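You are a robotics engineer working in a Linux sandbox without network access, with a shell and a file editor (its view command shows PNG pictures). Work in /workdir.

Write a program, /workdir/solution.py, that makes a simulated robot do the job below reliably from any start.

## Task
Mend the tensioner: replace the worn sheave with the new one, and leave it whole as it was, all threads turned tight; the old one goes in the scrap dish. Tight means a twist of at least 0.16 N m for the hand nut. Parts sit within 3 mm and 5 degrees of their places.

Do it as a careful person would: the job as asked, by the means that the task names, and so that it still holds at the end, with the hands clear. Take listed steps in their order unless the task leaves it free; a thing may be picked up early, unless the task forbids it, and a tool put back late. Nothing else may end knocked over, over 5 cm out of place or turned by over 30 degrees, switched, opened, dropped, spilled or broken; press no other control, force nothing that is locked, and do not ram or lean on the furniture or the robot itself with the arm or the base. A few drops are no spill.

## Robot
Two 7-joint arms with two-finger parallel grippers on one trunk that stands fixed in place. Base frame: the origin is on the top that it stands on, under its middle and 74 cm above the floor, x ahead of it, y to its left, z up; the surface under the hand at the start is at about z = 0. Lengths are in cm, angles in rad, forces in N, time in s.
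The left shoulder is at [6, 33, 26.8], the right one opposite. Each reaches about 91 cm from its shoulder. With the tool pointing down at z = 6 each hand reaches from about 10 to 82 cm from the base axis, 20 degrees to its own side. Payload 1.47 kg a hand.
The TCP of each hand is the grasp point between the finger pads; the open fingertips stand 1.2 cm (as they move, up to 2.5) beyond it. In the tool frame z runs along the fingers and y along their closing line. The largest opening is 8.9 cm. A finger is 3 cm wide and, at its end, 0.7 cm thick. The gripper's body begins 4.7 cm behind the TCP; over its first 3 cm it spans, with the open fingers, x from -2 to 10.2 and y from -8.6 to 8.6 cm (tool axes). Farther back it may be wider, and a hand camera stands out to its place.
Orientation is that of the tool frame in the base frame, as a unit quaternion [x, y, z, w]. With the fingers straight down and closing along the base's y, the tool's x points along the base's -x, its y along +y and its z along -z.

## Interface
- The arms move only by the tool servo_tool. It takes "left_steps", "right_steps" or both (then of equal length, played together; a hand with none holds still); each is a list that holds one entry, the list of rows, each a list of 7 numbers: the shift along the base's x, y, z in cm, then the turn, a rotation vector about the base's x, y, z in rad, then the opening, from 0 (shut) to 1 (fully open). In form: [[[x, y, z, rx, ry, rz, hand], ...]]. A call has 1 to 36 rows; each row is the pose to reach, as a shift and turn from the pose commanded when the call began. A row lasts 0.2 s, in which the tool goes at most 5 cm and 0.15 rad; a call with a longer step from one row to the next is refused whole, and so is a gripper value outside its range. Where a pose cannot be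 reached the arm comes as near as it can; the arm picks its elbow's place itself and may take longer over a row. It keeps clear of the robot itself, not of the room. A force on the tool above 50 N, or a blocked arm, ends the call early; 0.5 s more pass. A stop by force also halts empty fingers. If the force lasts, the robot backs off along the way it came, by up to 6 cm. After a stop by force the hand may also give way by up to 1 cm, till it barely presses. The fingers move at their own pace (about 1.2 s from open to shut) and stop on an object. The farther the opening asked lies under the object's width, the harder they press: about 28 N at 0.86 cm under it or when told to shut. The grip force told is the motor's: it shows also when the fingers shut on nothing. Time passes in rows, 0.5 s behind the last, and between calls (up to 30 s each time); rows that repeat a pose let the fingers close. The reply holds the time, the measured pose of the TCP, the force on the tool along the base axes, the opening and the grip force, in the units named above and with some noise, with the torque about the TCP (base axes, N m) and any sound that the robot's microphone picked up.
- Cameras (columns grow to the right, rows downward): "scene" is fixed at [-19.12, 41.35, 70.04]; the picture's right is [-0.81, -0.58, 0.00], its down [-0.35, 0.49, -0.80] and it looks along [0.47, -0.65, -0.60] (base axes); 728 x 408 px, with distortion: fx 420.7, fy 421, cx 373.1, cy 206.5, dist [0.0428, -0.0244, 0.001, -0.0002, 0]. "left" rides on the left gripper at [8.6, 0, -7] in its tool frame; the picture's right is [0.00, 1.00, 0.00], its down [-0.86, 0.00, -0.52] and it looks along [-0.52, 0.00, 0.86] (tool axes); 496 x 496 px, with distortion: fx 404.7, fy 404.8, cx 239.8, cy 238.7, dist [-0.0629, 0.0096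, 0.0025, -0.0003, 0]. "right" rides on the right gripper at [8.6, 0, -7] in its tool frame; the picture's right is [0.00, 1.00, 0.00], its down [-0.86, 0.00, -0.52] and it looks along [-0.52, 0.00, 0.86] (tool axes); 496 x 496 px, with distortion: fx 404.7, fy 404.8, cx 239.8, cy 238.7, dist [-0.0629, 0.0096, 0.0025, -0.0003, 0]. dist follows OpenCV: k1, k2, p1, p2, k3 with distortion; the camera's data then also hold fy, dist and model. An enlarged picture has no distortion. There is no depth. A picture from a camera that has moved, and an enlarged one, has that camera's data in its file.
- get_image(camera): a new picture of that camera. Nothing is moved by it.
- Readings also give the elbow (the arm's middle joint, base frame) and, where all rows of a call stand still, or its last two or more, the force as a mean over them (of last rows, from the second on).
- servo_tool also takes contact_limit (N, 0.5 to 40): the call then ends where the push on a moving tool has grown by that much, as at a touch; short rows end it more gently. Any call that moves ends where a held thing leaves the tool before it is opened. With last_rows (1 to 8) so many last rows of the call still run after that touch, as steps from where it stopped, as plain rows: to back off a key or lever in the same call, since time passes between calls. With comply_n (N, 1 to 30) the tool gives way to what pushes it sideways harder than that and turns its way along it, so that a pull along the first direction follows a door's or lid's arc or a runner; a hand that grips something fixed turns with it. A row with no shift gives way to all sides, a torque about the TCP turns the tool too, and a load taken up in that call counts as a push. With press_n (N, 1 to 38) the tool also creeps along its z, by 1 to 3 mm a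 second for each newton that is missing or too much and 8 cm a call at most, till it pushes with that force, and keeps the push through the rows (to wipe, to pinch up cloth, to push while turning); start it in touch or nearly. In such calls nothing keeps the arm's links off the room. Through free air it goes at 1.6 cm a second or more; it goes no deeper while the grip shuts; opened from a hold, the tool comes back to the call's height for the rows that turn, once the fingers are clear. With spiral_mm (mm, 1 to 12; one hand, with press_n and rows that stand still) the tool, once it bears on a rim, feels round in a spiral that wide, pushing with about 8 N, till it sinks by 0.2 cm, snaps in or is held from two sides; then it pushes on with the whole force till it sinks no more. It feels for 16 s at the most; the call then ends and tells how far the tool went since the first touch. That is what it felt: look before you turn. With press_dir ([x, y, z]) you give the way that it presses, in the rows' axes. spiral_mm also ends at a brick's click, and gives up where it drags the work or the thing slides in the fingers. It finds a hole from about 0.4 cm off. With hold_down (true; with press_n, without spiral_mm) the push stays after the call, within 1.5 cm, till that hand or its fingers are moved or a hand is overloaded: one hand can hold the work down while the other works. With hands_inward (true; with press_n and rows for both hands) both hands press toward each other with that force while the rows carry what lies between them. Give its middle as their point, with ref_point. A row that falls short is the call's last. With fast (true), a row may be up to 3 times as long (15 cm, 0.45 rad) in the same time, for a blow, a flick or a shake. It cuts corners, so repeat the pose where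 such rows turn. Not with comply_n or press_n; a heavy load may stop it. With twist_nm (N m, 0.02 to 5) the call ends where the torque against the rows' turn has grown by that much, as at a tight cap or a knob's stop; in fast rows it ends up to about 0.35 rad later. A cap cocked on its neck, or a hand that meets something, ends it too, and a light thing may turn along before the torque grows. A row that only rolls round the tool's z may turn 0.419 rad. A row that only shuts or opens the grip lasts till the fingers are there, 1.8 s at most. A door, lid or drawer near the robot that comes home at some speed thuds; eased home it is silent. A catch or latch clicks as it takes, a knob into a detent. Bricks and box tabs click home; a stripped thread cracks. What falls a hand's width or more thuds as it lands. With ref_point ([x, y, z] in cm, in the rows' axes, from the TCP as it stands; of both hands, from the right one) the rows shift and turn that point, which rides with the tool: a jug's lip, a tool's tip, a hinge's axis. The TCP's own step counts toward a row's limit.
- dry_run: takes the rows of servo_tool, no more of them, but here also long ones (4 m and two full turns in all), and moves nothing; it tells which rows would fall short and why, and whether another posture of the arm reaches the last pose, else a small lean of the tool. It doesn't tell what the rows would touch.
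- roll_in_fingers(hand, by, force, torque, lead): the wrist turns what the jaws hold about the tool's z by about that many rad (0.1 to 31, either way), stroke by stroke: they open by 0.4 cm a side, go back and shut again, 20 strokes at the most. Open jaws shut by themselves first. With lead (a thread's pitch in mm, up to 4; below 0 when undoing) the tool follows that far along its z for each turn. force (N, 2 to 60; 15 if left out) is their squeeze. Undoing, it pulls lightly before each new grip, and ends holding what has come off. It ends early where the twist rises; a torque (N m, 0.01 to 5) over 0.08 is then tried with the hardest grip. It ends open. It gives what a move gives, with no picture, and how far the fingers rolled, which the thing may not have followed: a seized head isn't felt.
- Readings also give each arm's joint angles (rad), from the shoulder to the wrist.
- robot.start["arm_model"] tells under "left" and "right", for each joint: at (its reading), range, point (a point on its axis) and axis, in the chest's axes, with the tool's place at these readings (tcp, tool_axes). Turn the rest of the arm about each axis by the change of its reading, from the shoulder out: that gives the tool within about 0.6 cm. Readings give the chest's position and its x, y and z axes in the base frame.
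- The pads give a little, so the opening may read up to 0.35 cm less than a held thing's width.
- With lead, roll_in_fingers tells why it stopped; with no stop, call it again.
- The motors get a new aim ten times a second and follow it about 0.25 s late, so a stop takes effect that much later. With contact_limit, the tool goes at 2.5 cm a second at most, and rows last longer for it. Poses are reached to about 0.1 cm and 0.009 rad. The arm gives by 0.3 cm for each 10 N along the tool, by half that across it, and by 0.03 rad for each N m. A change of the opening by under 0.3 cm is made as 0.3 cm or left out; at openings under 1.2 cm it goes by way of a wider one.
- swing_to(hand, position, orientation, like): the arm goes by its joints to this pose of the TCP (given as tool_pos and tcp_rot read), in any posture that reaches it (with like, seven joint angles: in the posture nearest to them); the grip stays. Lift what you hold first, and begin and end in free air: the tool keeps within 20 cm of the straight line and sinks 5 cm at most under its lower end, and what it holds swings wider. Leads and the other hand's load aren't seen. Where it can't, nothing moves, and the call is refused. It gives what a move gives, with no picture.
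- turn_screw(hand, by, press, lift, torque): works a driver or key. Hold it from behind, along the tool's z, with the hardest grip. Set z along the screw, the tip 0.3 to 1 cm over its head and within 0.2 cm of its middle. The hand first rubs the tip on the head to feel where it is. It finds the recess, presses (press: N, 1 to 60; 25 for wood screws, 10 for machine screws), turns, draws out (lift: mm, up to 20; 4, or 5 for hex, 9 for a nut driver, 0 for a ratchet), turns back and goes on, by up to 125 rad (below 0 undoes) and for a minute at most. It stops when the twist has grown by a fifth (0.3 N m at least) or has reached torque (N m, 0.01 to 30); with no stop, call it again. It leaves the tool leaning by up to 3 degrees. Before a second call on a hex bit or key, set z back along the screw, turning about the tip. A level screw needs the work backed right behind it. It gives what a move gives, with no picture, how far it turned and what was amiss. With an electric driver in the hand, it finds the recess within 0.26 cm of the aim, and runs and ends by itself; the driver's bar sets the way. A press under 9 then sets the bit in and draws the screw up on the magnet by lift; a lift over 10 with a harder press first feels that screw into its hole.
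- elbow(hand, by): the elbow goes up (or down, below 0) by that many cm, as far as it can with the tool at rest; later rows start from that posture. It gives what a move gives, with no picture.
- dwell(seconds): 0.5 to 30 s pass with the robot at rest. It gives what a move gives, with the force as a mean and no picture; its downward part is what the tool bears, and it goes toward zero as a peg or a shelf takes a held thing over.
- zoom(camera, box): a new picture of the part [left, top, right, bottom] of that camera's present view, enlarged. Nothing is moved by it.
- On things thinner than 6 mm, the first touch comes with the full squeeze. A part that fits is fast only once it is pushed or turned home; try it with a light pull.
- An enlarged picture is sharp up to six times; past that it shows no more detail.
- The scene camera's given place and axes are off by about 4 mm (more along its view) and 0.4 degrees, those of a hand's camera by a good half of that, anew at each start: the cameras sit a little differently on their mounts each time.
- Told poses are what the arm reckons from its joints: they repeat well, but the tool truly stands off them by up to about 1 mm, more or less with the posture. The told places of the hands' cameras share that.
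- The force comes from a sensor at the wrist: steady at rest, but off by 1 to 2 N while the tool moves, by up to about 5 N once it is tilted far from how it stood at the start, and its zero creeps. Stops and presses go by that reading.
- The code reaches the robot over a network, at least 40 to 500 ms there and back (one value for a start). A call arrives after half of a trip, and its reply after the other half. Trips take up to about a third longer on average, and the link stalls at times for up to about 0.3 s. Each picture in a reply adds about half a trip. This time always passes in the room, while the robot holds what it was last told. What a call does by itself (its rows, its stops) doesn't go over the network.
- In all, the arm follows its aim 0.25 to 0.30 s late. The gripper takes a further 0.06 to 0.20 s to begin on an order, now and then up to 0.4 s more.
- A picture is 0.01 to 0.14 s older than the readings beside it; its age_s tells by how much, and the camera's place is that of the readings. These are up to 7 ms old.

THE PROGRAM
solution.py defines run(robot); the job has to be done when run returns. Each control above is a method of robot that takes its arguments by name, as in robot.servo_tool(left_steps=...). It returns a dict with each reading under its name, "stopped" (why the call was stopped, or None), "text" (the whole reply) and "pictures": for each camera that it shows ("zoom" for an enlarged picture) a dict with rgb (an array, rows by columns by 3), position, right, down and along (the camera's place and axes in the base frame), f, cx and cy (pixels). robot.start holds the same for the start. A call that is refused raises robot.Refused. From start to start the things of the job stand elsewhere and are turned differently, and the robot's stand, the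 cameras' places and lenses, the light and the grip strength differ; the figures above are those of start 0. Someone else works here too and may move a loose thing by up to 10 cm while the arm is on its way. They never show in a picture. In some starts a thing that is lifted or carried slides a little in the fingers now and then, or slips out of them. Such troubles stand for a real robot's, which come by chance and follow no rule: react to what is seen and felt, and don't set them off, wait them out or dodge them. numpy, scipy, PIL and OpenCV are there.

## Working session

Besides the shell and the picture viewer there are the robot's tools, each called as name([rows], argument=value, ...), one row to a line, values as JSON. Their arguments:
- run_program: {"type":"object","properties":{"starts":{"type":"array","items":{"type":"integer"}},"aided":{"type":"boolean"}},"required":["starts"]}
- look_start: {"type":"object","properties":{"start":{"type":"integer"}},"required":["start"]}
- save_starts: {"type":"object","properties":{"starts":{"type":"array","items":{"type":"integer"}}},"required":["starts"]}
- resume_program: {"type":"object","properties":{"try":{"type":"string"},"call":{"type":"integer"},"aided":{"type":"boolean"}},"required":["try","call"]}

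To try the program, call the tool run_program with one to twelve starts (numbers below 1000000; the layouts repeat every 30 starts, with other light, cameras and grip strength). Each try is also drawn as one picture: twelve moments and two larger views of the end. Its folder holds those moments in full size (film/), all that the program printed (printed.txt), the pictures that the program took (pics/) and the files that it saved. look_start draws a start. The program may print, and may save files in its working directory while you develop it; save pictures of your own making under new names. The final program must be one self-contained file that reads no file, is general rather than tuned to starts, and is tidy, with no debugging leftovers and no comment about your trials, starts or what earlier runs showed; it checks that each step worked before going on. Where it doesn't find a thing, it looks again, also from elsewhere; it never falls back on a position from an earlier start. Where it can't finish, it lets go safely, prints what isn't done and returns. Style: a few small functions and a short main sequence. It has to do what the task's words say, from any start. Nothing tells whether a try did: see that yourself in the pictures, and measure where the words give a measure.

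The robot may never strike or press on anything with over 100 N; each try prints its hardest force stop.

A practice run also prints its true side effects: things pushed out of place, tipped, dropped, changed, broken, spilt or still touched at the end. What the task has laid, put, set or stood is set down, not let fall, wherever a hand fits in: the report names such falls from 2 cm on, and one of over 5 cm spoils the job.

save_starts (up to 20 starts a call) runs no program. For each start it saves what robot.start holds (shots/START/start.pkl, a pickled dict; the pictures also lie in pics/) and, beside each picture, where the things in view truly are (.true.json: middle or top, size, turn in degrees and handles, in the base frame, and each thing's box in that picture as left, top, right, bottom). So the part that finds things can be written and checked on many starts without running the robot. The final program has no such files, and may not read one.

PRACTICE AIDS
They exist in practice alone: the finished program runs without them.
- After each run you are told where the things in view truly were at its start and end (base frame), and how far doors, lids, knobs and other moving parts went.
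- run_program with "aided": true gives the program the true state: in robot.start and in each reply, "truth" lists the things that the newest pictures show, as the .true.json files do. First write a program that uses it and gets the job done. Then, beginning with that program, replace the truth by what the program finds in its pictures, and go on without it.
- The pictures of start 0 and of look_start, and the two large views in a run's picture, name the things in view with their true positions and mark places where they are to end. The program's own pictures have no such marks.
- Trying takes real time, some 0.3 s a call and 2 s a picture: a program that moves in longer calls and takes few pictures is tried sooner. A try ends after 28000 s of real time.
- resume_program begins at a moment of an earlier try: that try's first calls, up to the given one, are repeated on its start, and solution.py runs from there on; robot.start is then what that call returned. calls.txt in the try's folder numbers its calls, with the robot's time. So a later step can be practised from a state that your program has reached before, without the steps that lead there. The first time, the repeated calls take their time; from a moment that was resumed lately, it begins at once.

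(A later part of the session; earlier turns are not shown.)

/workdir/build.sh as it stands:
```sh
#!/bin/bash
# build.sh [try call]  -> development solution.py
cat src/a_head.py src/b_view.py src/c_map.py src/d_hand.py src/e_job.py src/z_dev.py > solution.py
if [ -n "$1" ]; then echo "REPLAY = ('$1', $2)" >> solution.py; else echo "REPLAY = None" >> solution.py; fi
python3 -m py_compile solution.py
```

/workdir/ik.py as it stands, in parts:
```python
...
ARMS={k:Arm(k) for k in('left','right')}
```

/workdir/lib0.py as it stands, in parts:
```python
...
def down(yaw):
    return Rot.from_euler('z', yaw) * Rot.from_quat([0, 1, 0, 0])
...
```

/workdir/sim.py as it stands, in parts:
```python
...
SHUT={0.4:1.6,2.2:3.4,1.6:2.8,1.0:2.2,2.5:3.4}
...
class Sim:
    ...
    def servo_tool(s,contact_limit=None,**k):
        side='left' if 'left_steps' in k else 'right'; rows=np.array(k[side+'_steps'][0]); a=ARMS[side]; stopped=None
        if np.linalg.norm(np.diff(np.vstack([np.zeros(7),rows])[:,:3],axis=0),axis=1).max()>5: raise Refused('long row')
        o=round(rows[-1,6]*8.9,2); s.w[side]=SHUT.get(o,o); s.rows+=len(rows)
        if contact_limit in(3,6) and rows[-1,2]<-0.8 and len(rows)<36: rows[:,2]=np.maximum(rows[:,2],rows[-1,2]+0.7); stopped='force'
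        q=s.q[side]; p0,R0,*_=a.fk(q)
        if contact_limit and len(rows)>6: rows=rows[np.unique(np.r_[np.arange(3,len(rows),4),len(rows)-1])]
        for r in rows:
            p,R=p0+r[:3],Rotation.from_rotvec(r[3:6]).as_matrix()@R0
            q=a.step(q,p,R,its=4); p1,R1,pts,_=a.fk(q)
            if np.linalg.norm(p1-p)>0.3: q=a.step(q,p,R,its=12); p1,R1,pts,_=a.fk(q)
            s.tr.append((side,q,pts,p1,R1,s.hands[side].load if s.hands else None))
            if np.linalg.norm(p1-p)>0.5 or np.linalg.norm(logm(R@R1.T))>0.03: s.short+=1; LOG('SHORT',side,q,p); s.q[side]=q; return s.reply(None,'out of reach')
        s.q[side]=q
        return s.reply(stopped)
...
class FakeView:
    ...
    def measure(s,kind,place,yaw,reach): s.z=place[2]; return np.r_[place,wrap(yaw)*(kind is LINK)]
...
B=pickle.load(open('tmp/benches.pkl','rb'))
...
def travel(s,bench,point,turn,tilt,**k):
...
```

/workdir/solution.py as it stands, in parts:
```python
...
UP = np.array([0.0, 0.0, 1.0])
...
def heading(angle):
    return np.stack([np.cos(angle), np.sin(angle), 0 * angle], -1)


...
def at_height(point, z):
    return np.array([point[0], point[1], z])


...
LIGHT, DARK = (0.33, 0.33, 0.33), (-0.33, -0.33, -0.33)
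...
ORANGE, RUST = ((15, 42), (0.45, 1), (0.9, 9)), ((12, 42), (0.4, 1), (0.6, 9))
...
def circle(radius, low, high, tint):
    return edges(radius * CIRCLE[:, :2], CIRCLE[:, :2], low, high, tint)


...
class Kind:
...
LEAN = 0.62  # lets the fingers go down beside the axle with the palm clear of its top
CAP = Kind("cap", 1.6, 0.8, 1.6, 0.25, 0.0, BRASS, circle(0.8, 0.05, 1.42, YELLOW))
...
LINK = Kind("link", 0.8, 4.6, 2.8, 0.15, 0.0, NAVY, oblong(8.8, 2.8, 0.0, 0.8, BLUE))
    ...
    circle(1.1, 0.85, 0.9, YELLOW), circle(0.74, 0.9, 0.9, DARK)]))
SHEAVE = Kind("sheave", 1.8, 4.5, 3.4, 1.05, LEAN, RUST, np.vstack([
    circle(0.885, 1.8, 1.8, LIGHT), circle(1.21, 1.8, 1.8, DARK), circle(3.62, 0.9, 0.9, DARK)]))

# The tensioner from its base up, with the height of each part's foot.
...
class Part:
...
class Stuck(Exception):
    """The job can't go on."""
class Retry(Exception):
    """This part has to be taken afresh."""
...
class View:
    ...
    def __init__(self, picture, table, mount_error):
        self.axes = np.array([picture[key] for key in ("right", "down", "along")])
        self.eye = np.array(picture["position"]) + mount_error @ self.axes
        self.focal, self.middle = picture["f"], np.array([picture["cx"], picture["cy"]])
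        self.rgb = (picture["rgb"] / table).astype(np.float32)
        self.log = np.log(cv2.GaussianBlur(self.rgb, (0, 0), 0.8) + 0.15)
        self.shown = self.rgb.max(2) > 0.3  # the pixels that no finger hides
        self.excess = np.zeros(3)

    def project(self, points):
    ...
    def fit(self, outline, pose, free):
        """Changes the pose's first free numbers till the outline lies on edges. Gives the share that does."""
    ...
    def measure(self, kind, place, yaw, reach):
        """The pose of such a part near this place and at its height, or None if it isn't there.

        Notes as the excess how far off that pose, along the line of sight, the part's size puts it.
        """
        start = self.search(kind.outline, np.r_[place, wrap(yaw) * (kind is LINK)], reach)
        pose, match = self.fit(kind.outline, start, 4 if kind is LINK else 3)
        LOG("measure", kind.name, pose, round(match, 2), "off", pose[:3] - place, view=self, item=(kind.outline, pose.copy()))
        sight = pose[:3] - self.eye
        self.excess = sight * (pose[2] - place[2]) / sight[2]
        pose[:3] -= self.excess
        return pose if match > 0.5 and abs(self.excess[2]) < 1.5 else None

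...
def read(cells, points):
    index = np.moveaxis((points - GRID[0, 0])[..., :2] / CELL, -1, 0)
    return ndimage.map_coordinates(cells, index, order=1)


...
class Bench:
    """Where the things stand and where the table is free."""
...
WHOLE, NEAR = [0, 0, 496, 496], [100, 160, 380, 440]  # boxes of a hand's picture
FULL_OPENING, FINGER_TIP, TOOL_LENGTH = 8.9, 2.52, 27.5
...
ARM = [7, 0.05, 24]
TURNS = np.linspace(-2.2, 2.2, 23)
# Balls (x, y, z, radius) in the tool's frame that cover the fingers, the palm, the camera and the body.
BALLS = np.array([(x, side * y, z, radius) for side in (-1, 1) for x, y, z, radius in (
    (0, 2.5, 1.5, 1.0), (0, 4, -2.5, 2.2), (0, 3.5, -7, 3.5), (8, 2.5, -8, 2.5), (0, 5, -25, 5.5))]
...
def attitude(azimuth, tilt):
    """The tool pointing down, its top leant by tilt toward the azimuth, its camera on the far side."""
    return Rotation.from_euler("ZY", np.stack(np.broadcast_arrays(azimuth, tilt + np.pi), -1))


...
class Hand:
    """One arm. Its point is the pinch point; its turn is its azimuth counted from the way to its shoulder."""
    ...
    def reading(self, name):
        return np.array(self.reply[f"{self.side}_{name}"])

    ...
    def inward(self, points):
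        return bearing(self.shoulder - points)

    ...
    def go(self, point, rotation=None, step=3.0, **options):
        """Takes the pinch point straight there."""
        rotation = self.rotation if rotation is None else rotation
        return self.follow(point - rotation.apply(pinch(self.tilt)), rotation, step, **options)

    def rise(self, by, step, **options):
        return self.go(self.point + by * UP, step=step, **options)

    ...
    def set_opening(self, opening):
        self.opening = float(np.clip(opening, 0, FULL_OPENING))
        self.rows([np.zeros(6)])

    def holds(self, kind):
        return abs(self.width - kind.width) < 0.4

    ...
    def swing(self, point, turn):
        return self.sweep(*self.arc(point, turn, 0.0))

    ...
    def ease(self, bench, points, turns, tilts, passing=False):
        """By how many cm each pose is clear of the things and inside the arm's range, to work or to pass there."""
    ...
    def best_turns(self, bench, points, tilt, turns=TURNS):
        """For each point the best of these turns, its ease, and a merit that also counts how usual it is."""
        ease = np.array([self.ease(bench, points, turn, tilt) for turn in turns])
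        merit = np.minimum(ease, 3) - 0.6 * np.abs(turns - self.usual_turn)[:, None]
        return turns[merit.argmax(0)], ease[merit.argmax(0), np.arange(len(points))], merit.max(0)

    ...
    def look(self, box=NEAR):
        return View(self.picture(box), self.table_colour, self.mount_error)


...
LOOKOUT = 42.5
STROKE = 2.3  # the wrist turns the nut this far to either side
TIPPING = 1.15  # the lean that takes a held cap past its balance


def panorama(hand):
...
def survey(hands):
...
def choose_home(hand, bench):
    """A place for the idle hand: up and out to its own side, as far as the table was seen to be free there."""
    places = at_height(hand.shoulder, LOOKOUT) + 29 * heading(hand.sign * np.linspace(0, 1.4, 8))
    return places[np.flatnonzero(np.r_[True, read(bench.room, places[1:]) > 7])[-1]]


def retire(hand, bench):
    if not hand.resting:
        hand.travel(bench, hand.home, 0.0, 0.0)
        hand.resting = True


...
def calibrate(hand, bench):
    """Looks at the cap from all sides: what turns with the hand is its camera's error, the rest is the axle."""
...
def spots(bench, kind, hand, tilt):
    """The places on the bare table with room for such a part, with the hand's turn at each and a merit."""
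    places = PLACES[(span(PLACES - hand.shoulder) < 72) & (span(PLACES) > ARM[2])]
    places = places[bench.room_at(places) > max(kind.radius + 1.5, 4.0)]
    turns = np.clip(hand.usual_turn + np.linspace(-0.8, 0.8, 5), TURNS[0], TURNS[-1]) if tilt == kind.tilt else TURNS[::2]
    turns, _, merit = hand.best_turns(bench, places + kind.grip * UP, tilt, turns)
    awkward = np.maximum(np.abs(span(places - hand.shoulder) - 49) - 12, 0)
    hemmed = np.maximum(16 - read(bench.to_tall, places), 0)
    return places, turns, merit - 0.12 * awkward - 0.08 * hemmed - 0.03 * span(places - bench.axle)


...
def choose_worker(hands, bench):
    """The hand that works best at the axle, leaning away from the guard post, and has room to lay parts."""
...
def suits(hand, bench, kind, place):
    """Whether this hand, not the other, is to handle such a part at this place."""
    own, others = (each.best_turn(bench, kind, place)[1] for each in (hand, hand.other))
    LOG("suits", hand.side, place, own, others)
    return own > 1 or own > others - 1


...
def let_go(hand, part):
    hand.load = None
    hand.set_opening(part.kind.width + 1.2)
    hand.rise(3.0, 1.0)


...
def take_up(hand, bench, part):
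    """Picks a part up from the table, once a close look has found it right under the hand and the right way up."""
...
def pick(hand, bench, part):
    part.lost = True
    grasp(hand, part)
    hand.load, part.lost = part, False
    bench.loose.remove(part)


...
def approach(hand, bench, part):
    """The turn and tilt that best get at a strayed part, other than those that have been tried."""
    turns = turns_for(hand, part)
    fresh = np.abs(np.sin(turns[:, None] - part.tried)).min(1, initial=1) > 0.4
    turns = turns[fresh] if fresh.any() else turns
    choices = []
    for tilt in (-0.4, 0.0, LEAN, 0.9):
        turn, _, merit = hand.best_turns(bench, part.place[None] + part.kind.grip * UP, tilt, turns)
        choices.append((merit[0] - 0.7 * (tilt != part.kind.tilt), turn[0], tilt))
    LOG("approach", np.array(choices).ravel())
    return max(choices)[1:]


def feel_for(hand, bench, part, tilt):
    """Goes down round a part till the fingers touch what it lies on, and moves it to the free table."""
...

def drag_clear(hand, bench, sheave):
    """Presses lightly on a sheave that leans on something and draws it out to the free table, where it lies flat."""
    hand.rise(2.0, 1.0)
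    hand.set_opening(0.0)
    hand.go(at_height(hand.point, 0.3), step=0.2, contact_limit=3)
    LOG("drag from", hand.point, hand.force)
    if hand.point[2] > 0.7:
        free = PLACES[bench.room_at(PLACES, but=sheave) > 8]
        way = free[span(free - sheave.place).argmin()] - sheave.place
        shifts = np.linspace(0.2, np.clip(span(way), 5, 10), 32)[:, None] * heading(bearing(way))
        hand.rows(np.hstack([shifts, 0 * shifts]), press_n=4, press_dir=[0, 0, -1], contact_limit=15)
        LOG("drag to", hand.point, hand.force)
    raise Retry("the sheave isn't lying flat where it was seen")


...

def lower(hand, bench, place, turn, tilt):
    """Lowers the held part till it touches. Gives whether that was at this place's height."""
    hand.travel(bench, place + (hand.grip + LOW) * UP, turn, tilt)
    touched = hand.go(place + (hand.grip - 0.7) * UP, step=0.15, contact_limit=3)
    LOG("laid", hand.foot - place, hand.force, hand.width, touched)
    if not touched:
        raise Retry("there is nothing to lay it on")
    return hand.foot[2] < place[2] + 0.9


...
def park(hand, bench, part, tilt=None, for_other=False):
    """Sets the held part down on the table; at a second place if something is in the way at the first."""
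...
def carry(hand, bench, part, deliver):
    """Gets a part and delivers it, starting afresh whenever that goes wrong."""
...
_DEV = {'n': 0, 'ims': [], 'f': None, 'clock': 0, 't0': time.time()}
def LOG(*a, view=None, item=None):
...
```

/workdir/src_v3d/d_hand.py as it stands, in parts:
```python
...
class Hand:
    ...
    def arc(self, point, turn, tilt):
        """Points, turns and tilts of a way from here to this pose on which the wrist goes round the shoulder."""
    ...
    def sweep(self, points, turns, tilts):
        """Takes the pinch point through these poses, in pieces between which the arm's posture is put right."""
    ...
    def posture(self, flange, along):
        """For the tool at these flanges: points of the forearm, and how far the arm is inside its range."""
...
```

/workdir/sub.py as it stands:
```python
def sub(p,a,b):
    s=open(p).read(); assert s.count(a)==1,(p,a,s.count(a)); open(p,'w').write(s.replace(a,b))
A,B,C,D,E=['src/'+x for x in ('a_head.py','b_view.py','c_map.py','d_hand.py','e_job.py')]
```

View /workdir/runs/031_start23/fits.png

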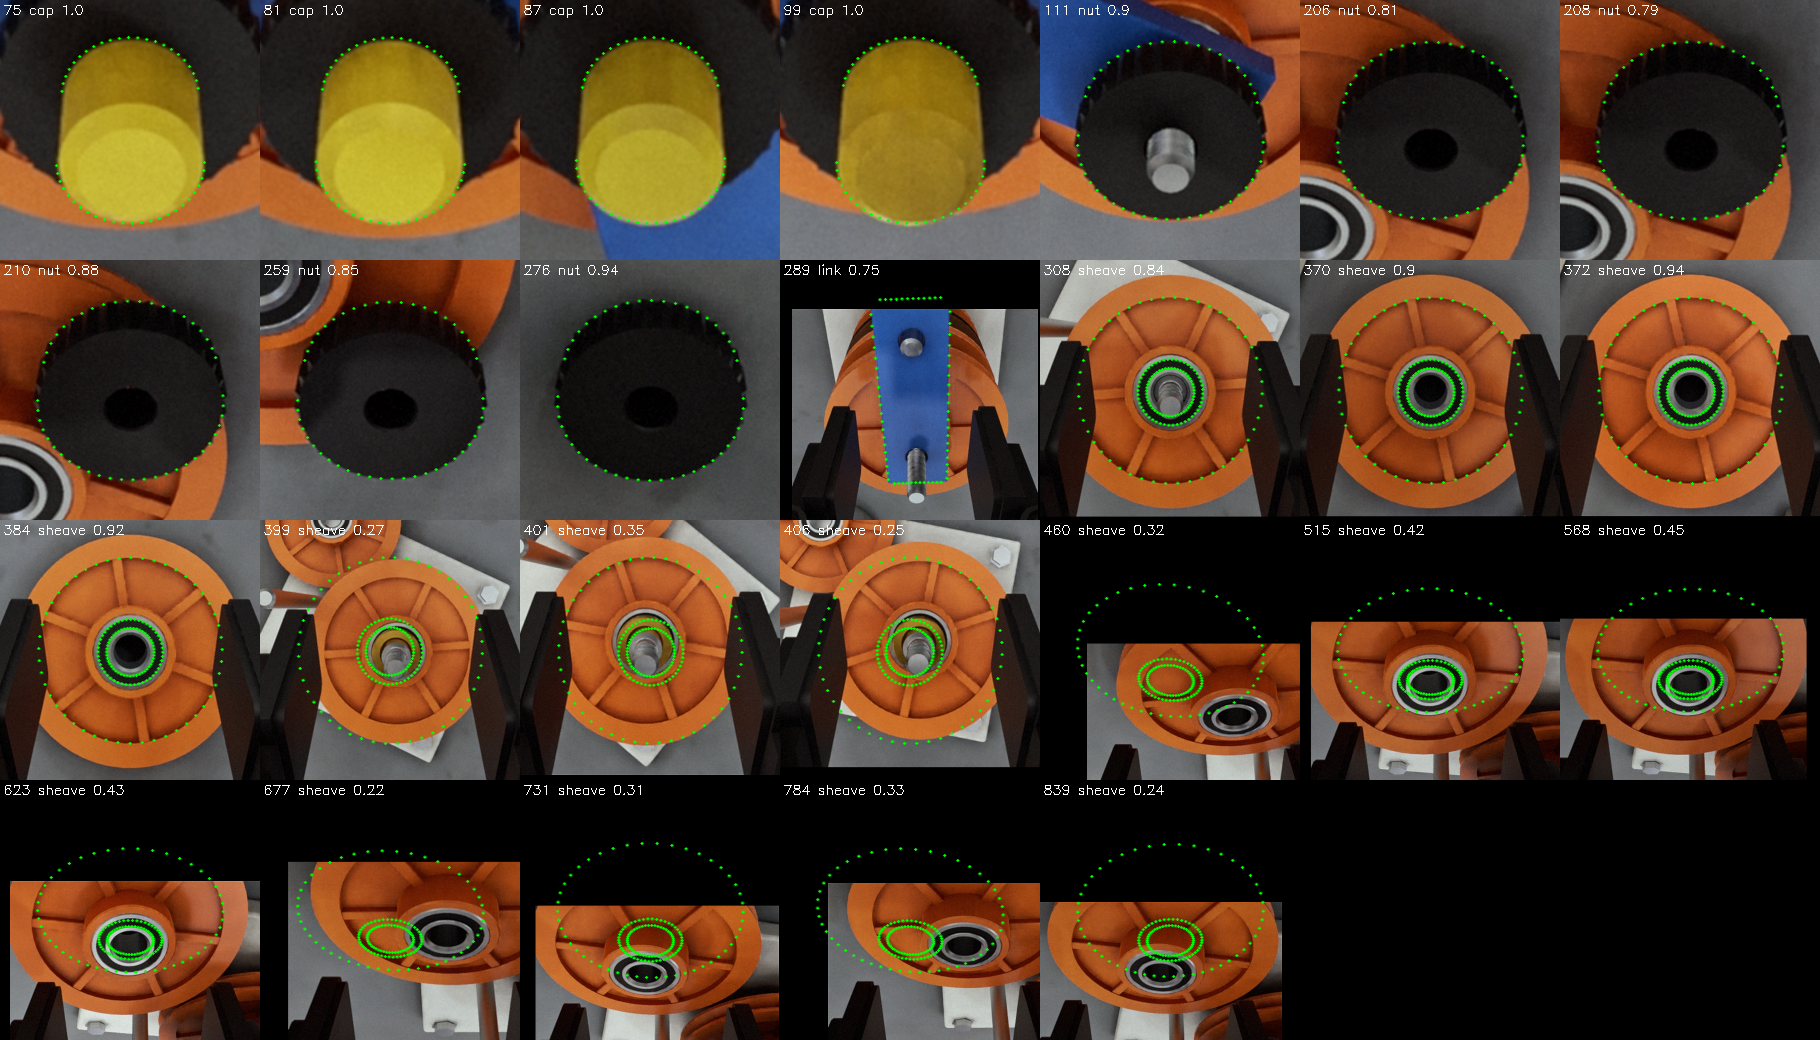

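```bash
cd /workdir && cp -r src src_v3e && PYTHONPATH=. python3 - <<'EOF'
from sub import *
sub(A,'''SHEAVE = Kind("sheave", 1.8, 4.5, 3.4, 1.05, LEAN, RUST, np.vstack([
    circle(0.885, 1.8, 1.8, LIGHT), circle(1.21, 1.8, 1.8, DARK), circle(3.62, 0.9, 0.9, DARK)]))
''','''BALL_RACE = np.vstack([circle(0.885, 1.8, 1.8, LIGHT), circle(1.21, 1.8, 1.8, DARK)])
SHEAVE = Kind("sheave", 1.8, 4.5, 3.4, 1.05, LEAN, RUST, np.vstack([BALL_RACE, circle(3.62, 0.9, 0.9, DARK)]))
# A sheave that has fallen hub down. It is held by its rim and stood on it, so it takes more room.
UPTURNED = Kind("sheave", 1.8, 7.5, 8.55, 5.3, 1.45, RUST, np.vstack([BALL_RACE, circle(3.62, 1.8, 1.8, DARK)]))
''')
sub(B,"        self.excess = np.zeros(3)\n","        self.match, self.excess = 0.0, np.zeros(3)\n")
sub(B,'''        Notes as the excess how far off that pose, along the line of sight, the part's size puts it.
''','''        Notes how well it matched, and as the excess how far off, along the line of sight, its size puts it.
''')
sub(B,"pose, match = self.fit(","pose, self.match = self.fit(")
sub(B,"round(match, 2)","round(self.match, 2)")
sub(B,"return pose if match > 0.5","return pose if self.match > 0.5")
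sub(E,'''    hand.set_opening(part.kind.width + 1.2)
    hand.rise(3.0, 1.0)''','''    hand.set_opening(part.kind.width + 1.2)
    hand.rise(3.0, 1.0)''')
s=open(E).read()
i,j=s.index('def drag_clear'),s.index('def lower(')
s=s[:i]+'''def turn_over(hand, bench, sheave):
    """Takes an upturned sheave by its rim and stands it past its balance on the free table, where it falls hub up."""
    points = sheave.place - 2.9 * heading(hand.inward(sheave.place) + TURNS)
    turns = TURNS + hand.inward(sheave.place) - hand.inward(points)
    best = np.argmax(np.minimum(hand.ease(bench, points, turns, BACK_LEAN), 3) - 0.6 * np.abs(turns))
    hand.opening = FULL_OPENING
    hand.travel(bench, points[best] + 3 * UP, turns[best], BACK_LEAN, contact_limit=6)
    hand.go(at_height(hand.point, -0.95), step=0.2, contact_limit=4)
    LOG("rim", hand.point, hand.force, turns[best])
    hand.set_opening(UPTURNED.width - 1.2)
    LOG("rim shut", hand.width, hand.force)
    standing = Part(UPTURNED, sheave.place)
    if hand.holds(UPTURNED):
        hand.load, hand.grip = standing, UPTURNED.grip
        park(hand, bench, standing, UPTURNED.tilt)
        sheave.place, sheave.tried = bench.loose.pop().place, []
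    else:
        let_go(hand, standing)


def lie_of(hand, part):
    """How a strayed part under the hand lies: its kind, and its pose, or None if it can't be made out."""
    view, readings = hand.look(WHOLE), []
    for kind in (SHEAVE, UPTURNED) if part.kind is SHEAVE else (part.kind,):
        for lift in (0.0, 1.0):
            pose = view.measure(kind, part.place + lift * UP, hand.azimuth + np.pi, 2.0)
            if pose is not None:
                readings.append((view.match - 0.1 * (kind is UPTURNED), kind, pose + np.r_[view.excess, 0]))
    return max(readings, key=lambda reading: reading[0])[1:] if readings else (part.kind, None)


def rescue(hand, bench, part):
    """Picks up a strayed part: as usual if it lies flat and free, or else by way of a better place."""
    turn, tilt = approach(hand, bench, part)
    plain = tilt == part.kind.tilt and part.place[2] == 0 and not part.tried
    part.tried.append(turn)
    hand.opening, part.lost = part.kind.width + 1.4, True
    hand.travel(bench, part.place + (part.kind.radius + 5) * UP, turn, tilt, contact_limit=6)
    hand.go(part.place + (part.kind.grip + 3.2) * UP, step=0.4, contact_limit=3)
    kind, pose = lie_of(hand, part)
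    if kind is UPTURNED:
        part.place = at_height(pose, 0.0)
        turn_over(hand, bench, part)
        raise Retry("the sheave lay hub down")
    if not (plain and (kind is CAP or pose is not None and abs(pose[2]) < 0.5)):
        if pose is not None:
            hand.go(at_height(pose, hand.point[2]), attitude(pose[3] + np.pi, tilt) if kind is LINK else None, 0.5, contact_limit=6)
        feel_for(hand, bench, part, tilt)
    take_up(hand, bench, part)


'''+s[j:]
s=s.replace("TIPPING = 1.15  # the lean that takes a held cap past its balance\n","TIPPING = 1.15  # the lean that takes a held cap past its balance\nBACK_LEAN = -0.45  # puts the camera under the tool\n").replace("for tilt in (-0.4, 0.0, LEAN, 0.9)","for tilt in (BACK_LEAN, 0.0, LEAN, 0.9)")
open(E,'w').write(s)
EOF
cat > x8.py <<'EOF'

# ---- experiment: lays the new sheave hub down, then lets the program get it back
def _truth(hand, tag):
    out = {}
    for cam, box in (('scene', [0, 0, 728, 408]), (hand.side, WHOLE)):
        t = hand.robot.zoom(camera=cam, box=box).get('truth') or []
        for x in (t['things'] if isinstance(t, dict) else t):
            if 'new sheave' in x['name'] and 'centre' in x: out[x['name']] = x
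    for t in out.values(): print('   TRUTH', tag, t['name'], t['centre'], 'tilt', t['tilt'], 'yaw', t['yaw'], 'point', hand.point, file=_DEV['f'], flush=True)
_lower, _let_go = lower, let_go
def lower(hand, bench, place, turn, tilt):
    if tilt > 1.3: hand.rise(3.0, 1.0); _truth(hand, 'lifted')
    r = _lower(hand, bench, place, turn, tilt)
    if tilt > 1.3: LOG('joints', hand.joints); _truth(hand, 'stood')
    return r
def let_go(hand, part):
    _let_go(hand, part)
    if hand.tilt > 1.3: _truth(hand, 'released')
def upset(hand, bench, part):
    take_up(hand, bench, part); park(hand, bench, part)
    turn = hand.best_turns(bench, part.place[None] + UP, BACK_LEAN)[0][0]
    hand.opening = 5.0
    hand.travel(bench, part.place + 4.2 * UP, turn, BACK_LEAN)
    pick(hand, bench, part)
    hand.grip = 4.2; part.kind = Kind("sheave", 1.8, 7.5, 7.7, 4.2, 1.45, RUST, SHEAVE.outline)
    try: park(hand, bench, part, 1.45)
    finally: part.kind = SHEAVE
    part.lost = True
def _run(robot):
    hands = [Hand(robot, "left"), Hand(robot, "right")]
    hands[0].other, hands[1].other = hands[::-1]
    bench = survey(hands)
    spare = Part(SHEAVE, bench.spare)
    bench.loose.append(spare)
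    for hand in hands:
        hand.home = choose_home(hand, bench)
    hand = choose_worker(hands, bench)
    retire(hand.other, bench)
    calibrate(hand, bench)
    carry(hand, bench, spare, park)
    upset(hand, bench, spare)
    def done(hand, bench, part): park(hand, bench, part); _truth(hand, 'END')
    _seek = seek
    def limited(*a):
        if _DEV['clock'] > 600: raise Stuck('time')
        _seek(*a)
    globals()['seek'] = limited
    carry(hand, bench, spare, done)
EOF
./build.sh && cat x8.py >> solution.py && python3 -m py_compile solution.py && cat > u2.py <<'EOF'
# offline: can the arms do the turn-over from places round the axle?
exec(open('sim.py').read().split("if __name__")[0])
def one(n):
    out=[]
    for k in range(4):
        _DEV['f']=open('/dev/null','w'); BAD.clear()
        b=Bench.__new__(Bench); b.__dict__.update(copy.deepcopy(B[n])); R=Sim(0); b.loose=[Part(SHEAVE,b.spare)]
        hands=[Hand(R,'left'),Hand(R,'right')]; hands[0].other,hands[1].other=hands[::-1]; R.hands={h.side:h for h in hands}
        for h in hands: h.swing(at_height(h.point,LOOKOUT),0.0); h.home=choose_home(h,b)
        hand=choose_worker(hands,b); retire(hand.other,b)
        p=Part(SHEAVE,b.axle+12*heading(np.float64(k*1.57+n))); b.loose.append(p)
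        if read(b.room,p.place[None])[0]<2: continue
        if not suits(hand,b,SHEAVE,p.place): retire(hand,b); hand=hand.other
        SHUT[7.35]=8.6
        try: turn_over(hand,b,p); res='ok'; q=R.q[hand.side].round(1); retire(hand,b)
        except (Retry,Refused) as e: res=str(e); q=R.q[hand.side].round(1)
        out.append(f'{n} {k} {hand.side} {res} {p.place.round()} {q}'+''.join('\n'+x for x in BAD))
    return out
from multiprocessing import Pool
with Pool(2) as p:
    for o in p.map(one,[n for n in B if n in(0,1,3,5,8,9,10,13,19,20,23,25)]): print('\n'.join(o))
EOF
./build.sh; OMP_NUM_THREADS=1 python3 u2.py
```

```text
0 1 left the left hand fell short [28. -3.  0.] [ 0.9  0.   0.3  2.6 -1.   0.5 -1.2]
0 2 left the left hand fell short [ 16. -15.   0.] [ 1.   0.7  0.3  1.6 -0.   1.3  0.5]
0 3 right the right hand fell short [ 28. -27.   0.] [-0.7 -0.4  0.6  2.9  0.8  1.   0.5]
1 0 left the left hand fell short [34. -5.  0.] [ 0.9  0.2  0.2  2.4 -0.9  0.5 -1.2]
1 1 left the left hand fell short [18. -9.  0.] [0.7 0.1 0.4 2.6 0.9 0.5 1.2]
1 2 right the right hand fell short [ 22. -25.   0.] [-0.5 -0.4  0.6  2.9  0.5  1.1  0.2]
3 0 right the right hand fell short [ 26. -17.   0.] [ 0.6 -0.2  0.4  2.7 -0.4  0.9 -0.6]
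3 1 right the right hand fell short [ 36. -31.   0.] [-0.5  0.1  0.4  2.4  0.2  1.   0.4]
5 1 left the left hand fell short [67.  5.  0.] [ 0.3  0.7 -0.1  1.7  0.7  0.7  1.6]
5 2 left the left hand fell short [52. 14.  0.] [ 0.3  0.2 -0.   2.3  0.9  0.5  1.3]
5 3 left the left hand fell short [43. -1.  0.] [ 0.8  0.3  0.2  2.2 -0.8  0.7 -1.2]
8 0 right the right hand fell short [21. -3.  0.] [ 1.2  0.2  0.1  2.3 -0.2  1.1 -0.3]
8 1 right the right hand fell short [ 11. -17.   0.] [ 0.6 -0.3  0.7  2.8  0.2  1.  -0.1]
8 2 right the right hand fell short [ 25. -27.   0.] [-0.7 -0.5  0.5  3.   0.8  1.   0.5]
9 0 left the left hand fell short [44.  7.  0.] [0.4 0.1 0.1 2.5 0.9 0.5 1.3]
9 2 left the left hand fell short [66. -3.  0.] [ 0.4  0.9 -0.   1.3  0.6  0.9  1.5]
9 3 left the left hand fell short [60. 13.  0.] [ 0.2  0.8 -0.1  1.4  0.5  1.3  0.8]
10 0 right the right hand fell short [ 18. -26.   0.] [-0.5 -0.6  0.5  3.   0.6  1.2  0.2]
10 1 right the right hand fell short [ 35. -30.   0.] [-0.7 -0.3  0.5  2.8  0.8  0.8  0.8]
10 3 right the right hand fell short [21. -9.  0.] [ 0.6  0.1  0.5  2.4 -0.1  1.1 -0. ]
13 1 left the left hand fell short [23.  1.  0.] [ 0.6 -0.1  0.3  2.7  0.9  0.6  1. ]
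13 2 left the left hand fell short [ 17. -15.   0.] [1.  0.7 0.3 1.6 0.  1.3 0.5]
13 3 right the right hand fell short [ 33. -21.   0.] [-0.8 -0.6  1.   2.9  1.3  1.   0.9]
19 0 left the left hand fell short [67.  4.  0.] [ 0.3  0.9 -0.1  1.3  0.6  1.   1.3]
19 1 left the left hand fell short [53. 14.  0.] [ 0.3  0.6 -0.1  1.6  0.4  1.2  0.6]
19 2 left the left hand fell short [43.  0.  0.] [ 0.8  0.3  0.2  2.1 -0.7  0.8 -1. ]
20 0 left the left hand fell short [28.  6.  0.] [0.5 0.  0.1 2.6 0.6 0.8 0.8]
20 1 left the left hand fell short [12. -0.  0.] [ 0.7 -0.2  0.5  2.8  1.1  0.6  1. ]
20 2 left the left hand fell short [ 18. -16.   0.] [0.9 0.7 0.3 1.6 0.1 1.3 0.6]
23 0 right the right hand fell short [ 17. -20.   0.] [ 0.1 -0.4  0.3  3.   0.5  1.   0.4]
23 2 right the right hand fell short [29.  0.  0.] [ 0.7  0.5  0.4  2.  -0.4  1.2 -0.2]
23 3 left the left hand fell short [13. -4.  0.] [ 1.  -0.1  0.2  2.7  1.   0.5  1.1]
25 0 left the left hand fell short [67.  0.  0.] [ 0.3  0.9 -0.1  1.2  0.6  1.1  1.3]
25 1 left the left hand fell short [57. 14.  0.] [ 0.3  0.8 -0.1  1.3  0.3  1.4  0.5]
25 2 left the left hand fell short [43.  4.  0.] [ 0.7  0.3  0.2  2.2 -0.7  0.8 -1. ]
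```

```bash
cd /workdir && sed -i 's/if contact_limit in(3,6) and rows/if contact_limit in(3,6) and s.hands[side].load and rows/' sim.py && OMP_NUM_THREADS=1 python3 u2.py
```

```text
0 1 left ok [44. 27.  0.] [ 0.4  0.4  0.5  2.5 -1.4  1.7  2.9]
0 2 left ok [46. 24.  0.] [ 0.8  0.4  0.1  2.4 -1.4  1.5  2.9]
0 3 right ok [ 27. -69.   0.] [-1.1  0.4 -0.6  2.6  1.7  1.6 -2.9]
1 0 left ok [40. 16.  0.] [ 0.8  0.4  0.4  2.5 -1.4  1.7  2.9]
1 1 left ok [40. 18.  0.] [ 0.9  0.4  0.2  2.5 -1.4  1.6  2.9]
1 2 right ok [ 26. -69.   0.] [-1.5  0.3 -0.3  2.6  1.7  1.5 -3. ]
3 0 right ok [ 45. -36.   0.] [-0.3  1.  -0.4  1.4  0.8  2.2 -2.9]
3 1 right ok [ 18. -20.   0.] [-0.5  0.3  0.1  2.7  0.6  1.6 -3. ]
     r sheave [ 38. -33.  -1.] -0.7 -0.45 -> [ 18. -20.   9.] 1.3 1.45 q [-0.5  0.2  0.4  2.5  0.2  0.9  0.4] -> [-0.4  0.3  0.1  2.7  0.6  1.6 -3. ] jmax=3.0
     r -      [ 18. -19.   8.] 1.3 1.45 -> [ 30. -49.  42.] 0.0 0.0 q [-0.5  0.3  0.1  2.7  0.6  1.6 -3. ] -> [-1.5 -0.7  0.5  1.9  0.3  1.9 -0.4] jmax=3.0
5 1 left ok [38. -6.  0.] [ 0.3  0.5  0.1  2.3  1.6  1.4 -2.8]
5 2 left ok [38. -6.  0.] [ 0.2  0.5  0.2  2.3  1.6  1.3 -2.8]
5 3 left ok [ 24. -18.   0.] [ 0.3  0.6  0.4  2.2  1.5  1.2 -2.7]
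8 0 right ok [43.  5.  0.] [ 1.4  0.6 -0.1  2.2 -1.6  1.4  2.7]
8 1 right ok [44.  4.  0.] [ 1.   0.6  0.3  2.2 -1.7  1.6  2.7]
8 2 right ok [43.  4.  0.] [ 1.2  0.6  0.1  2.2 -1.6  1.5  2.7]
9 0 left ok [38. -6.  0.] [ 0.4  0.5 -0.   2.3  1.6  1.4 -2.8]
9 2 left ok [38. -3.  0.] [ 0.2  0.5  0.1  2.3  1.6  1.4 -2.8]
9 3 left ok [38. -3.  0.] [ 0.1  0.5  0.1  2.3  1.5  1.4 -2.8]
10 0 right ok [ 15. -72.   0.] [-1.   0.8  0.2  1.8 -1.   1.9  2.8]
10 1 right ok [ 15. -72.   0.] [-0.8  0.7  0.   1.8 -0.9  1.8  2.7]
10 3 right ok [ 15. -72.   0.] [-0.4  0.8 -0.5  1.9 -0.7  1.6  2.6]
13 1 left ok [53. 26.  0.] [ 0.4  0.6  0.4  2.2 -1.5  1.7  2.8]
13 2 left ok [52. 25.  0.] [ 0.8  0.5 -0.1  2.2 -1.4  1.5  2.8]
13 3 right ok [ 29. -65.   0.] [-1.1  0.4 -0.6  2.7  1.7  1.6 -3. ]
     r sheave [ 32. -24.  -1.] -2.1 -0.45 -> [ 28. -64.   9.] 0.8 1.45 q [-1.  -0.3  1.3  2.9  1.5  0.7  0.7] -> [-1.3  0.3 -0.4  2.7  1.6  1.6 -3. ] jmax=3.0
19 0 left ok [38.  0.  0.] [ 0.4  0.5 -0.3  2.3  1.5  1.6 -2.8]
     SWING left sheave at [50.  2. 37.] dev 29.3 sink 28.5 [-1.2  1.   1.9  2.3  0.1  0.4 -1.1] -> [ 0.5 -0.1 -0.2  2.1  1.4  1.1 -1.9]
19 1 left ok [38. -0.  0.] [ 0.   0.5  0.2  2.3  1.4  1.4 -2.8]
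19 2 left ok [ 23. -18.   0.] [ 0.7  0.6  0.1  2.1  1.5  1.4 -2.7]
20 0 left ok [41. 19.  0.] [-0.3  0.5 -0.1  2.4  1.2  1.6 -2.9]
20 1 left ok [41. 20.  0.] [-0.3  0.5 -0.1  2.4  1.2  1.6 -2.9]
20 2 left ok [40. 20.  0.] [-0.2  0.5 -0.1  2.4  1.2  1.6 -2.9]
23 0 right ok [ 30. -63.   0.] [-0.4  0.9  0.   1.6 -0.7  2.   2.7]
23 2 right ok [ 30. -63.   0.] [-0.3  0.9 -0.2  1.6 -0.6  2.   2.7]
23 3 left ok [47. 31.  0.] [ 0.6  0.3  0.2  2.6 -1.6  1.5  3. ]
     l sheave [15. -1. -1.] 2.1 -0.45 -> [46. 32.  9.] 0.8 1.45 q [1.  0.1 0.2 2.7 1.2 0.4 0.9] -> [ 0.6  0.3  0.2  2.6 -1.6  1.5  3. ] jmax=3.0
25 0 left ok [37. -4.  0.] [ 0.5  0.5 -0.2  2.2  1.6  1.5 -2.8]
     SWING left sheave at [50. -3. 37.] dev 23.0 sink 22.6 [-1.   0.8  1.8  2.2  0.4  0.4 -1.4] -> [ 0.6 -0.  -0.2  2.1  1.4  1.  -1.9]
25 1 left ok [38. -5.  0.] [ 0.1  0.5  0.2  2.2  1.5  1.4 -2.8]
25 2 left ok [38. -9.  0.] [ 0.1  0.6  0.3  2.1  1.5  1.3 -2.7]
```

```bash
cd /workdir && cat > u3.py <<'EOF'
exec(open('sim.py').read().split("if __name__")[0])
print(ARMS['left'].rng.T)
_DEV['f']=open('/dev/null','w')
for tilt in (1.45,1.3,-0.8):
  for r in (35,45,55,65):
    row=[]
    for turn in (0.0,0.5,0.9,1.3,1.7,2.2):
        R=Sim(0); hands=[Hand(R,'left'),Hand(R,'right')]; hands[0].other,hands[1].other=hands[::-1]; R.hands={h.side:h for h in hands}
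        h=hands[0]; p=at_height(h.shoulder+r*heading(np.float64(-0.3)),5.4)
        h.swing(p+10*UP,0.0); st=h.sweep(*h.arc(p,turn,tilt))
        ax=attitude(h.inward(p[None])+turn,tilt).as_matrix()
        sl=h.posture(p[None]-27.5*ax[:,:,2],ax[:,:,2])[1][0]
        row.append(f"{'X' if st else ' '}{R.q['left'][4:].round(1)} {sl:4.1f}")
    print(tilt,r,*row)
EOF
OMP_NUM_THREADS=1 python3 u3.py
```

```text
[[-3.05 -2.02 -3.05 -0.05 -3.05 -1.66 -3.05]
 [ 3.05  2.06  3.05  3.16  3.05  3.11  3.05]]
1.45 35 X[ 0.2 -1.5  1.5] -11.9  [-1.  -0.2  2.1] -3.9  [-1.3  1.3  3. ]  2.3  [-1.1  1.7  3. ]  4.6  [-1.   1.9  2.9]  6.8  [-0.6  2.1  2.9]  8.7
1.45 45  [ 0.6 -1.7  1.3] -10.1  [-2.2  1.6  3. ] -4.4  [-1.6  1.4  2.9]  3.5  [-1.1  1.4  2.7]  6.2  [-0.7  1.6  2.5]  8.6  [-0.6  2.2  2.5] -6.1
1.45 55  [-0.2 -1.7 -0.5] -8.6  [ 0.3 -0.4  1.7] -3.7  [-0.4  0.3  2.2]  0.7  [-1.1  1.4  2.5]  8.1  [-0.8  1.7  2.3]  3.0 X[-0.5  1.9  2.1] -93.6
1.45 65  [-0.1 -1.4 -0.3] -7.2  [ 1.1 -0.5  0.7] -2.8  [-0.4  0.4  2.1]  0.8  [-1.1  1.4  2.3]  5.1 X[-0.7  1.6  1.9] -65.2 X[0.  1.1 0.9] -184.0
1.3 35 X[ 0.3 -1.6  1.7] -11.1  [-1.3  0.   2.3] -2.1  [-1.5  1.4  3. ]  1.6  [-1.1  1.5  2.9]  3.9  [-0.9  1.8  2.9]  6.2  [-0.6  1.9  2.9]  8.5
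1.3 45  [ 0.3 -1.7  1.1] -9.2  [-2.2  1.2  3. ] -2.8  [-1.6  1.3  2.8]  3.3  [-1.1  1.3  2.7]  5.7  [-0.7  1.5  2.5]  8.1  [-0.6  2.   2.6]  1.4
1.3 55  [-0.  -1.5 -0.2] -7.6  [ 0.7 -0.6  1. ] -2.4  [-1.7  1.2  2.7]  2.7  [-1.   1.2  2.5]  7.7  [-0.8  1.7  2.4]  3.5 X[-0.3  2.   2.1] -84.5
1.3 65  [-0.  -1.2 -0.3] -6.2  [ 1.  -1.  -0.1] -1.7  [-1.5  1.   2.5]  2.7  [-1.   1.3  2.3]  5.2 X[-0.4  1.6  1.9] -60.5 X[0.1 1.1 0.9] -175.3
-0.8 35  [-0.   1.6  0. ]  7.9  [0.2 1.5 0.2]  7.4  [0.4 1.4 0.4]  6.4  [0.7 1.3 0.5]  5.0  [0.9 1.1 0.6]  3.2  [1.3 0.8 0.7]  0.7
-0.8 45  [ 0.   1.8 -0. ]  1.8  [0.3 1.7 0.3]  3.7  [0.5 1.6 0.4]  7.7  [0.7 1.4 0.6]  7.2  [1.  1.1 0.7]  5.3  [1.4 0.8 0.8]  2.9
-0.8 55 X[ 0.1  2.2 -0. ] -87.6 X[0.2 2.2 0.5] -67.1  [0.6 1.8 0.6] -23.7  [0.8 1.5 0.7]  4.8  [1.  1.2 0.8]  7.6  [1.4 0.8 0.9]  4.3
-0.8 65 X[ 0.1  1.9 -0. ] -184.1 X[0.  1.9 0.2] -162.5 X[0.2 2.  0.4] -116.8  [0.7 1.8 1. ] -52.3  [1.  1.3 1. ]  3.2  [1.3 0.9 1.1]  4.8
```

```bash
cd /workdir && PYTHONPATH=. python3 - <<'EOF'
from sub import *
sub(E,'''    turns = np.clip(hand.usual_turn + np.linspace(-0.8, 0.8, 5), TURNS[0], TURNS[-1]) if tilt == kind.tilt else TURNS[::2]
''','''    turns = np.clip(hand.usual_turn + np.linspace(-0.8, 0.8, 5), TURNS[0], TURNS[-1]) if tilt == kind.tilt else TURNS[::2]
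    turns = SIDEWAYS if tilt > 1 else turns
''')
sub(D,"TURNS = np.linspace(-2.2, 2.2, 23)\n","TURNS = np.linspace(-2.2, 2.2, 23)\nSIDEWAYS = np.array([-1.4, 1.4])  # the turns at which the wrist lets the tool lean far over\n")
EOF
./build.sh; OMP_NUM_THREADS=1 python3 u2.py;  cat x8.py >> solution.py && python3 -m py_compile solution.py
```

```text
0 1 left ok [35. 11.  0.] [ 0.3  0.6 -0.4  2.2  1.1  1.8 -2.9]
0 2 left ok [27.  5.  0.] [ 0.1  0.5  0.1  2.3  1.   1.6 -2.8]
0 3 right ok [ 12. -69.   0.] [-1.   0.6  0.3  2.2 -1.1  1.8  2.9]
1 0 left ok [24.  4.  0.] [ 0.4  0.5 -0.2  2.3  1.   1.7 -2.9]
1 1 left ok [44. 39.  0.] [ 0.3  0.6  0.2  2.2 -1.1  1.7  2.8]
1 2 right ok [ 30. -69.   0.] [-0.4  0.6 -0.   2.  -1.1  1.6  2.7]
3 0 right ok [ 45. -57.   0.] [-0.1  0.7  0.1  2.  -1.2  1.7  2.7]
3 1 right ok [ 18. -21.   0.] [-0.5  0.3  0.1  2.6  0.6  1.6 -3. ]
     r sheave [ 38. -33.  -1.] -0.7 -0.45 -> [ 18. -21.   9.] 1.4 1.45 q [-0.5  0.2  0.4  2.5  0.2  0.9  0.4] -> [-0.5  0.3  0.1  2.6  0.6  1.6 -3. ] jmax=3.0
     r -      [ 18. -21.   8.] 1.4 1.45 -> [ 30. -49.  42.] 0.0 0.0 q [-0.5  0.3  0.1  2.6  0.6  1.6 -3. ] -> [-1.4 -0.6  0.5  1.9  0.3  1.9 -0.4] jmax=3.0
5 1 left ok [51. 22.  0.] [ 1.1  0.7 -0.3  2.  -1.   1.5  2.6]
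5 2 left ok [46. 27.  0.] [ 0.8  0.6 -0.   2.1 -1.1  1.6  2.8]
5 3 left ok [51. 22.  0.] [ 0.9  0.7 -0.1  2.  -1.1  1.6  2.7]
8 0 right ok [  9. -69.   0.] [-0.5  0.5 -0.3  2.3 -1.   1.5  2.8]
8 1 right ok [  9. -69.   0.] [-1.   0.5  0.2  2.2 -1.1  1.7  2.9]
8 2 right ok [  3. -66.   0.] [-1.2  0.5  0.3  2.3 -1.1  1.8  2.9]
9 0 left ok [43. 21.  0.] [ 0.8  0.6  0.2  2.1 -1.1  1.7  2.8]
9 2 left ok [49. 22.  0.] [ 1.2  0.7 -0.4  2.  -1.   1.5  2.6]
9 3 left ok [49. 22.  0.] [ 1.1  0.7 -0.3  2.  -1.   1.5  2.7]
10 0 right ok [ 32. -75.   0.] [-0.7  0.8  0.3  1.8 -1.3  1.8  2.7]
10 1 right ok [ 32. -75.   0.] [-0.5  0.7  0.1  1.8 -1.2  1.7  2.6]
10 3 right ok [ 31. -75.   0.] [-0.2  0.8 -0.3  1.9 -1.   1.5  2.6]
13 1 left ok [39.  6.  0.] [ 0.4  0.7 -0.4  2.   1.2  1.8 -2.8]
13 2 left ok [39.  6.  0.] [-0.2  0.6  0.3  2.1  1.   1.5 -2.7]
13 3 right ok [ 10. -64.   0.] [-0.9  0.5  0.3  2.3 -1.   1.7  2.9]
19 0 left ok [38.  0.  0.] [-0.1  0.7  0.4  2.   1.   1.5 -2.6]
19 1 left ok [37. -0.  0.] [-0.   0.7  0.3  2.   1.   1.5 -2.6]
19 2 left ok [50. 21.  0.] [ 0.9  0.7 -0.1  2.  -1.1  1.6  2.7]
20 0 left ok [40. 20.  0.] [-0.5  0.5  0.2  2.2  1.   1.6 -2.8]
20 1 left ok [40. 20.  0.] [ 0.1  0.6 -0.5  2.2  1.2  1.9 -2.9]
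20 2 left ok [40. 20.  0.] [-0.3  0.5  0.   2.2  1.   1.6 -2.8]
23 0 right ok [ 24. -64.   0.] [-0.3  0.5 -0.   2.2 -1.   1.6  2.8]
23 2 right ok [ 24. -64.   0.] [-0.1  0.5 -0.3  2.3 -0.9  1.5  2.8]
23 3 left ok [41. 25.  0.] [ 0.6  0.6  0.4  2.3 -1.1  1.8  2.9]
25 0 left ok [50. 23.  0.] [ 1.3  0.7 -0.5  2.  -0.9  1.4  2.6]
25 1 left ok [48. 25.  0.] [ 1.2  0.7 -0.4  2.1 -1.   1.5  2.6]
25 2 left ok [48. 25.  0.] [ 0.8  0.6 -0.   2.1 -1.1  1.6  2.7]
```

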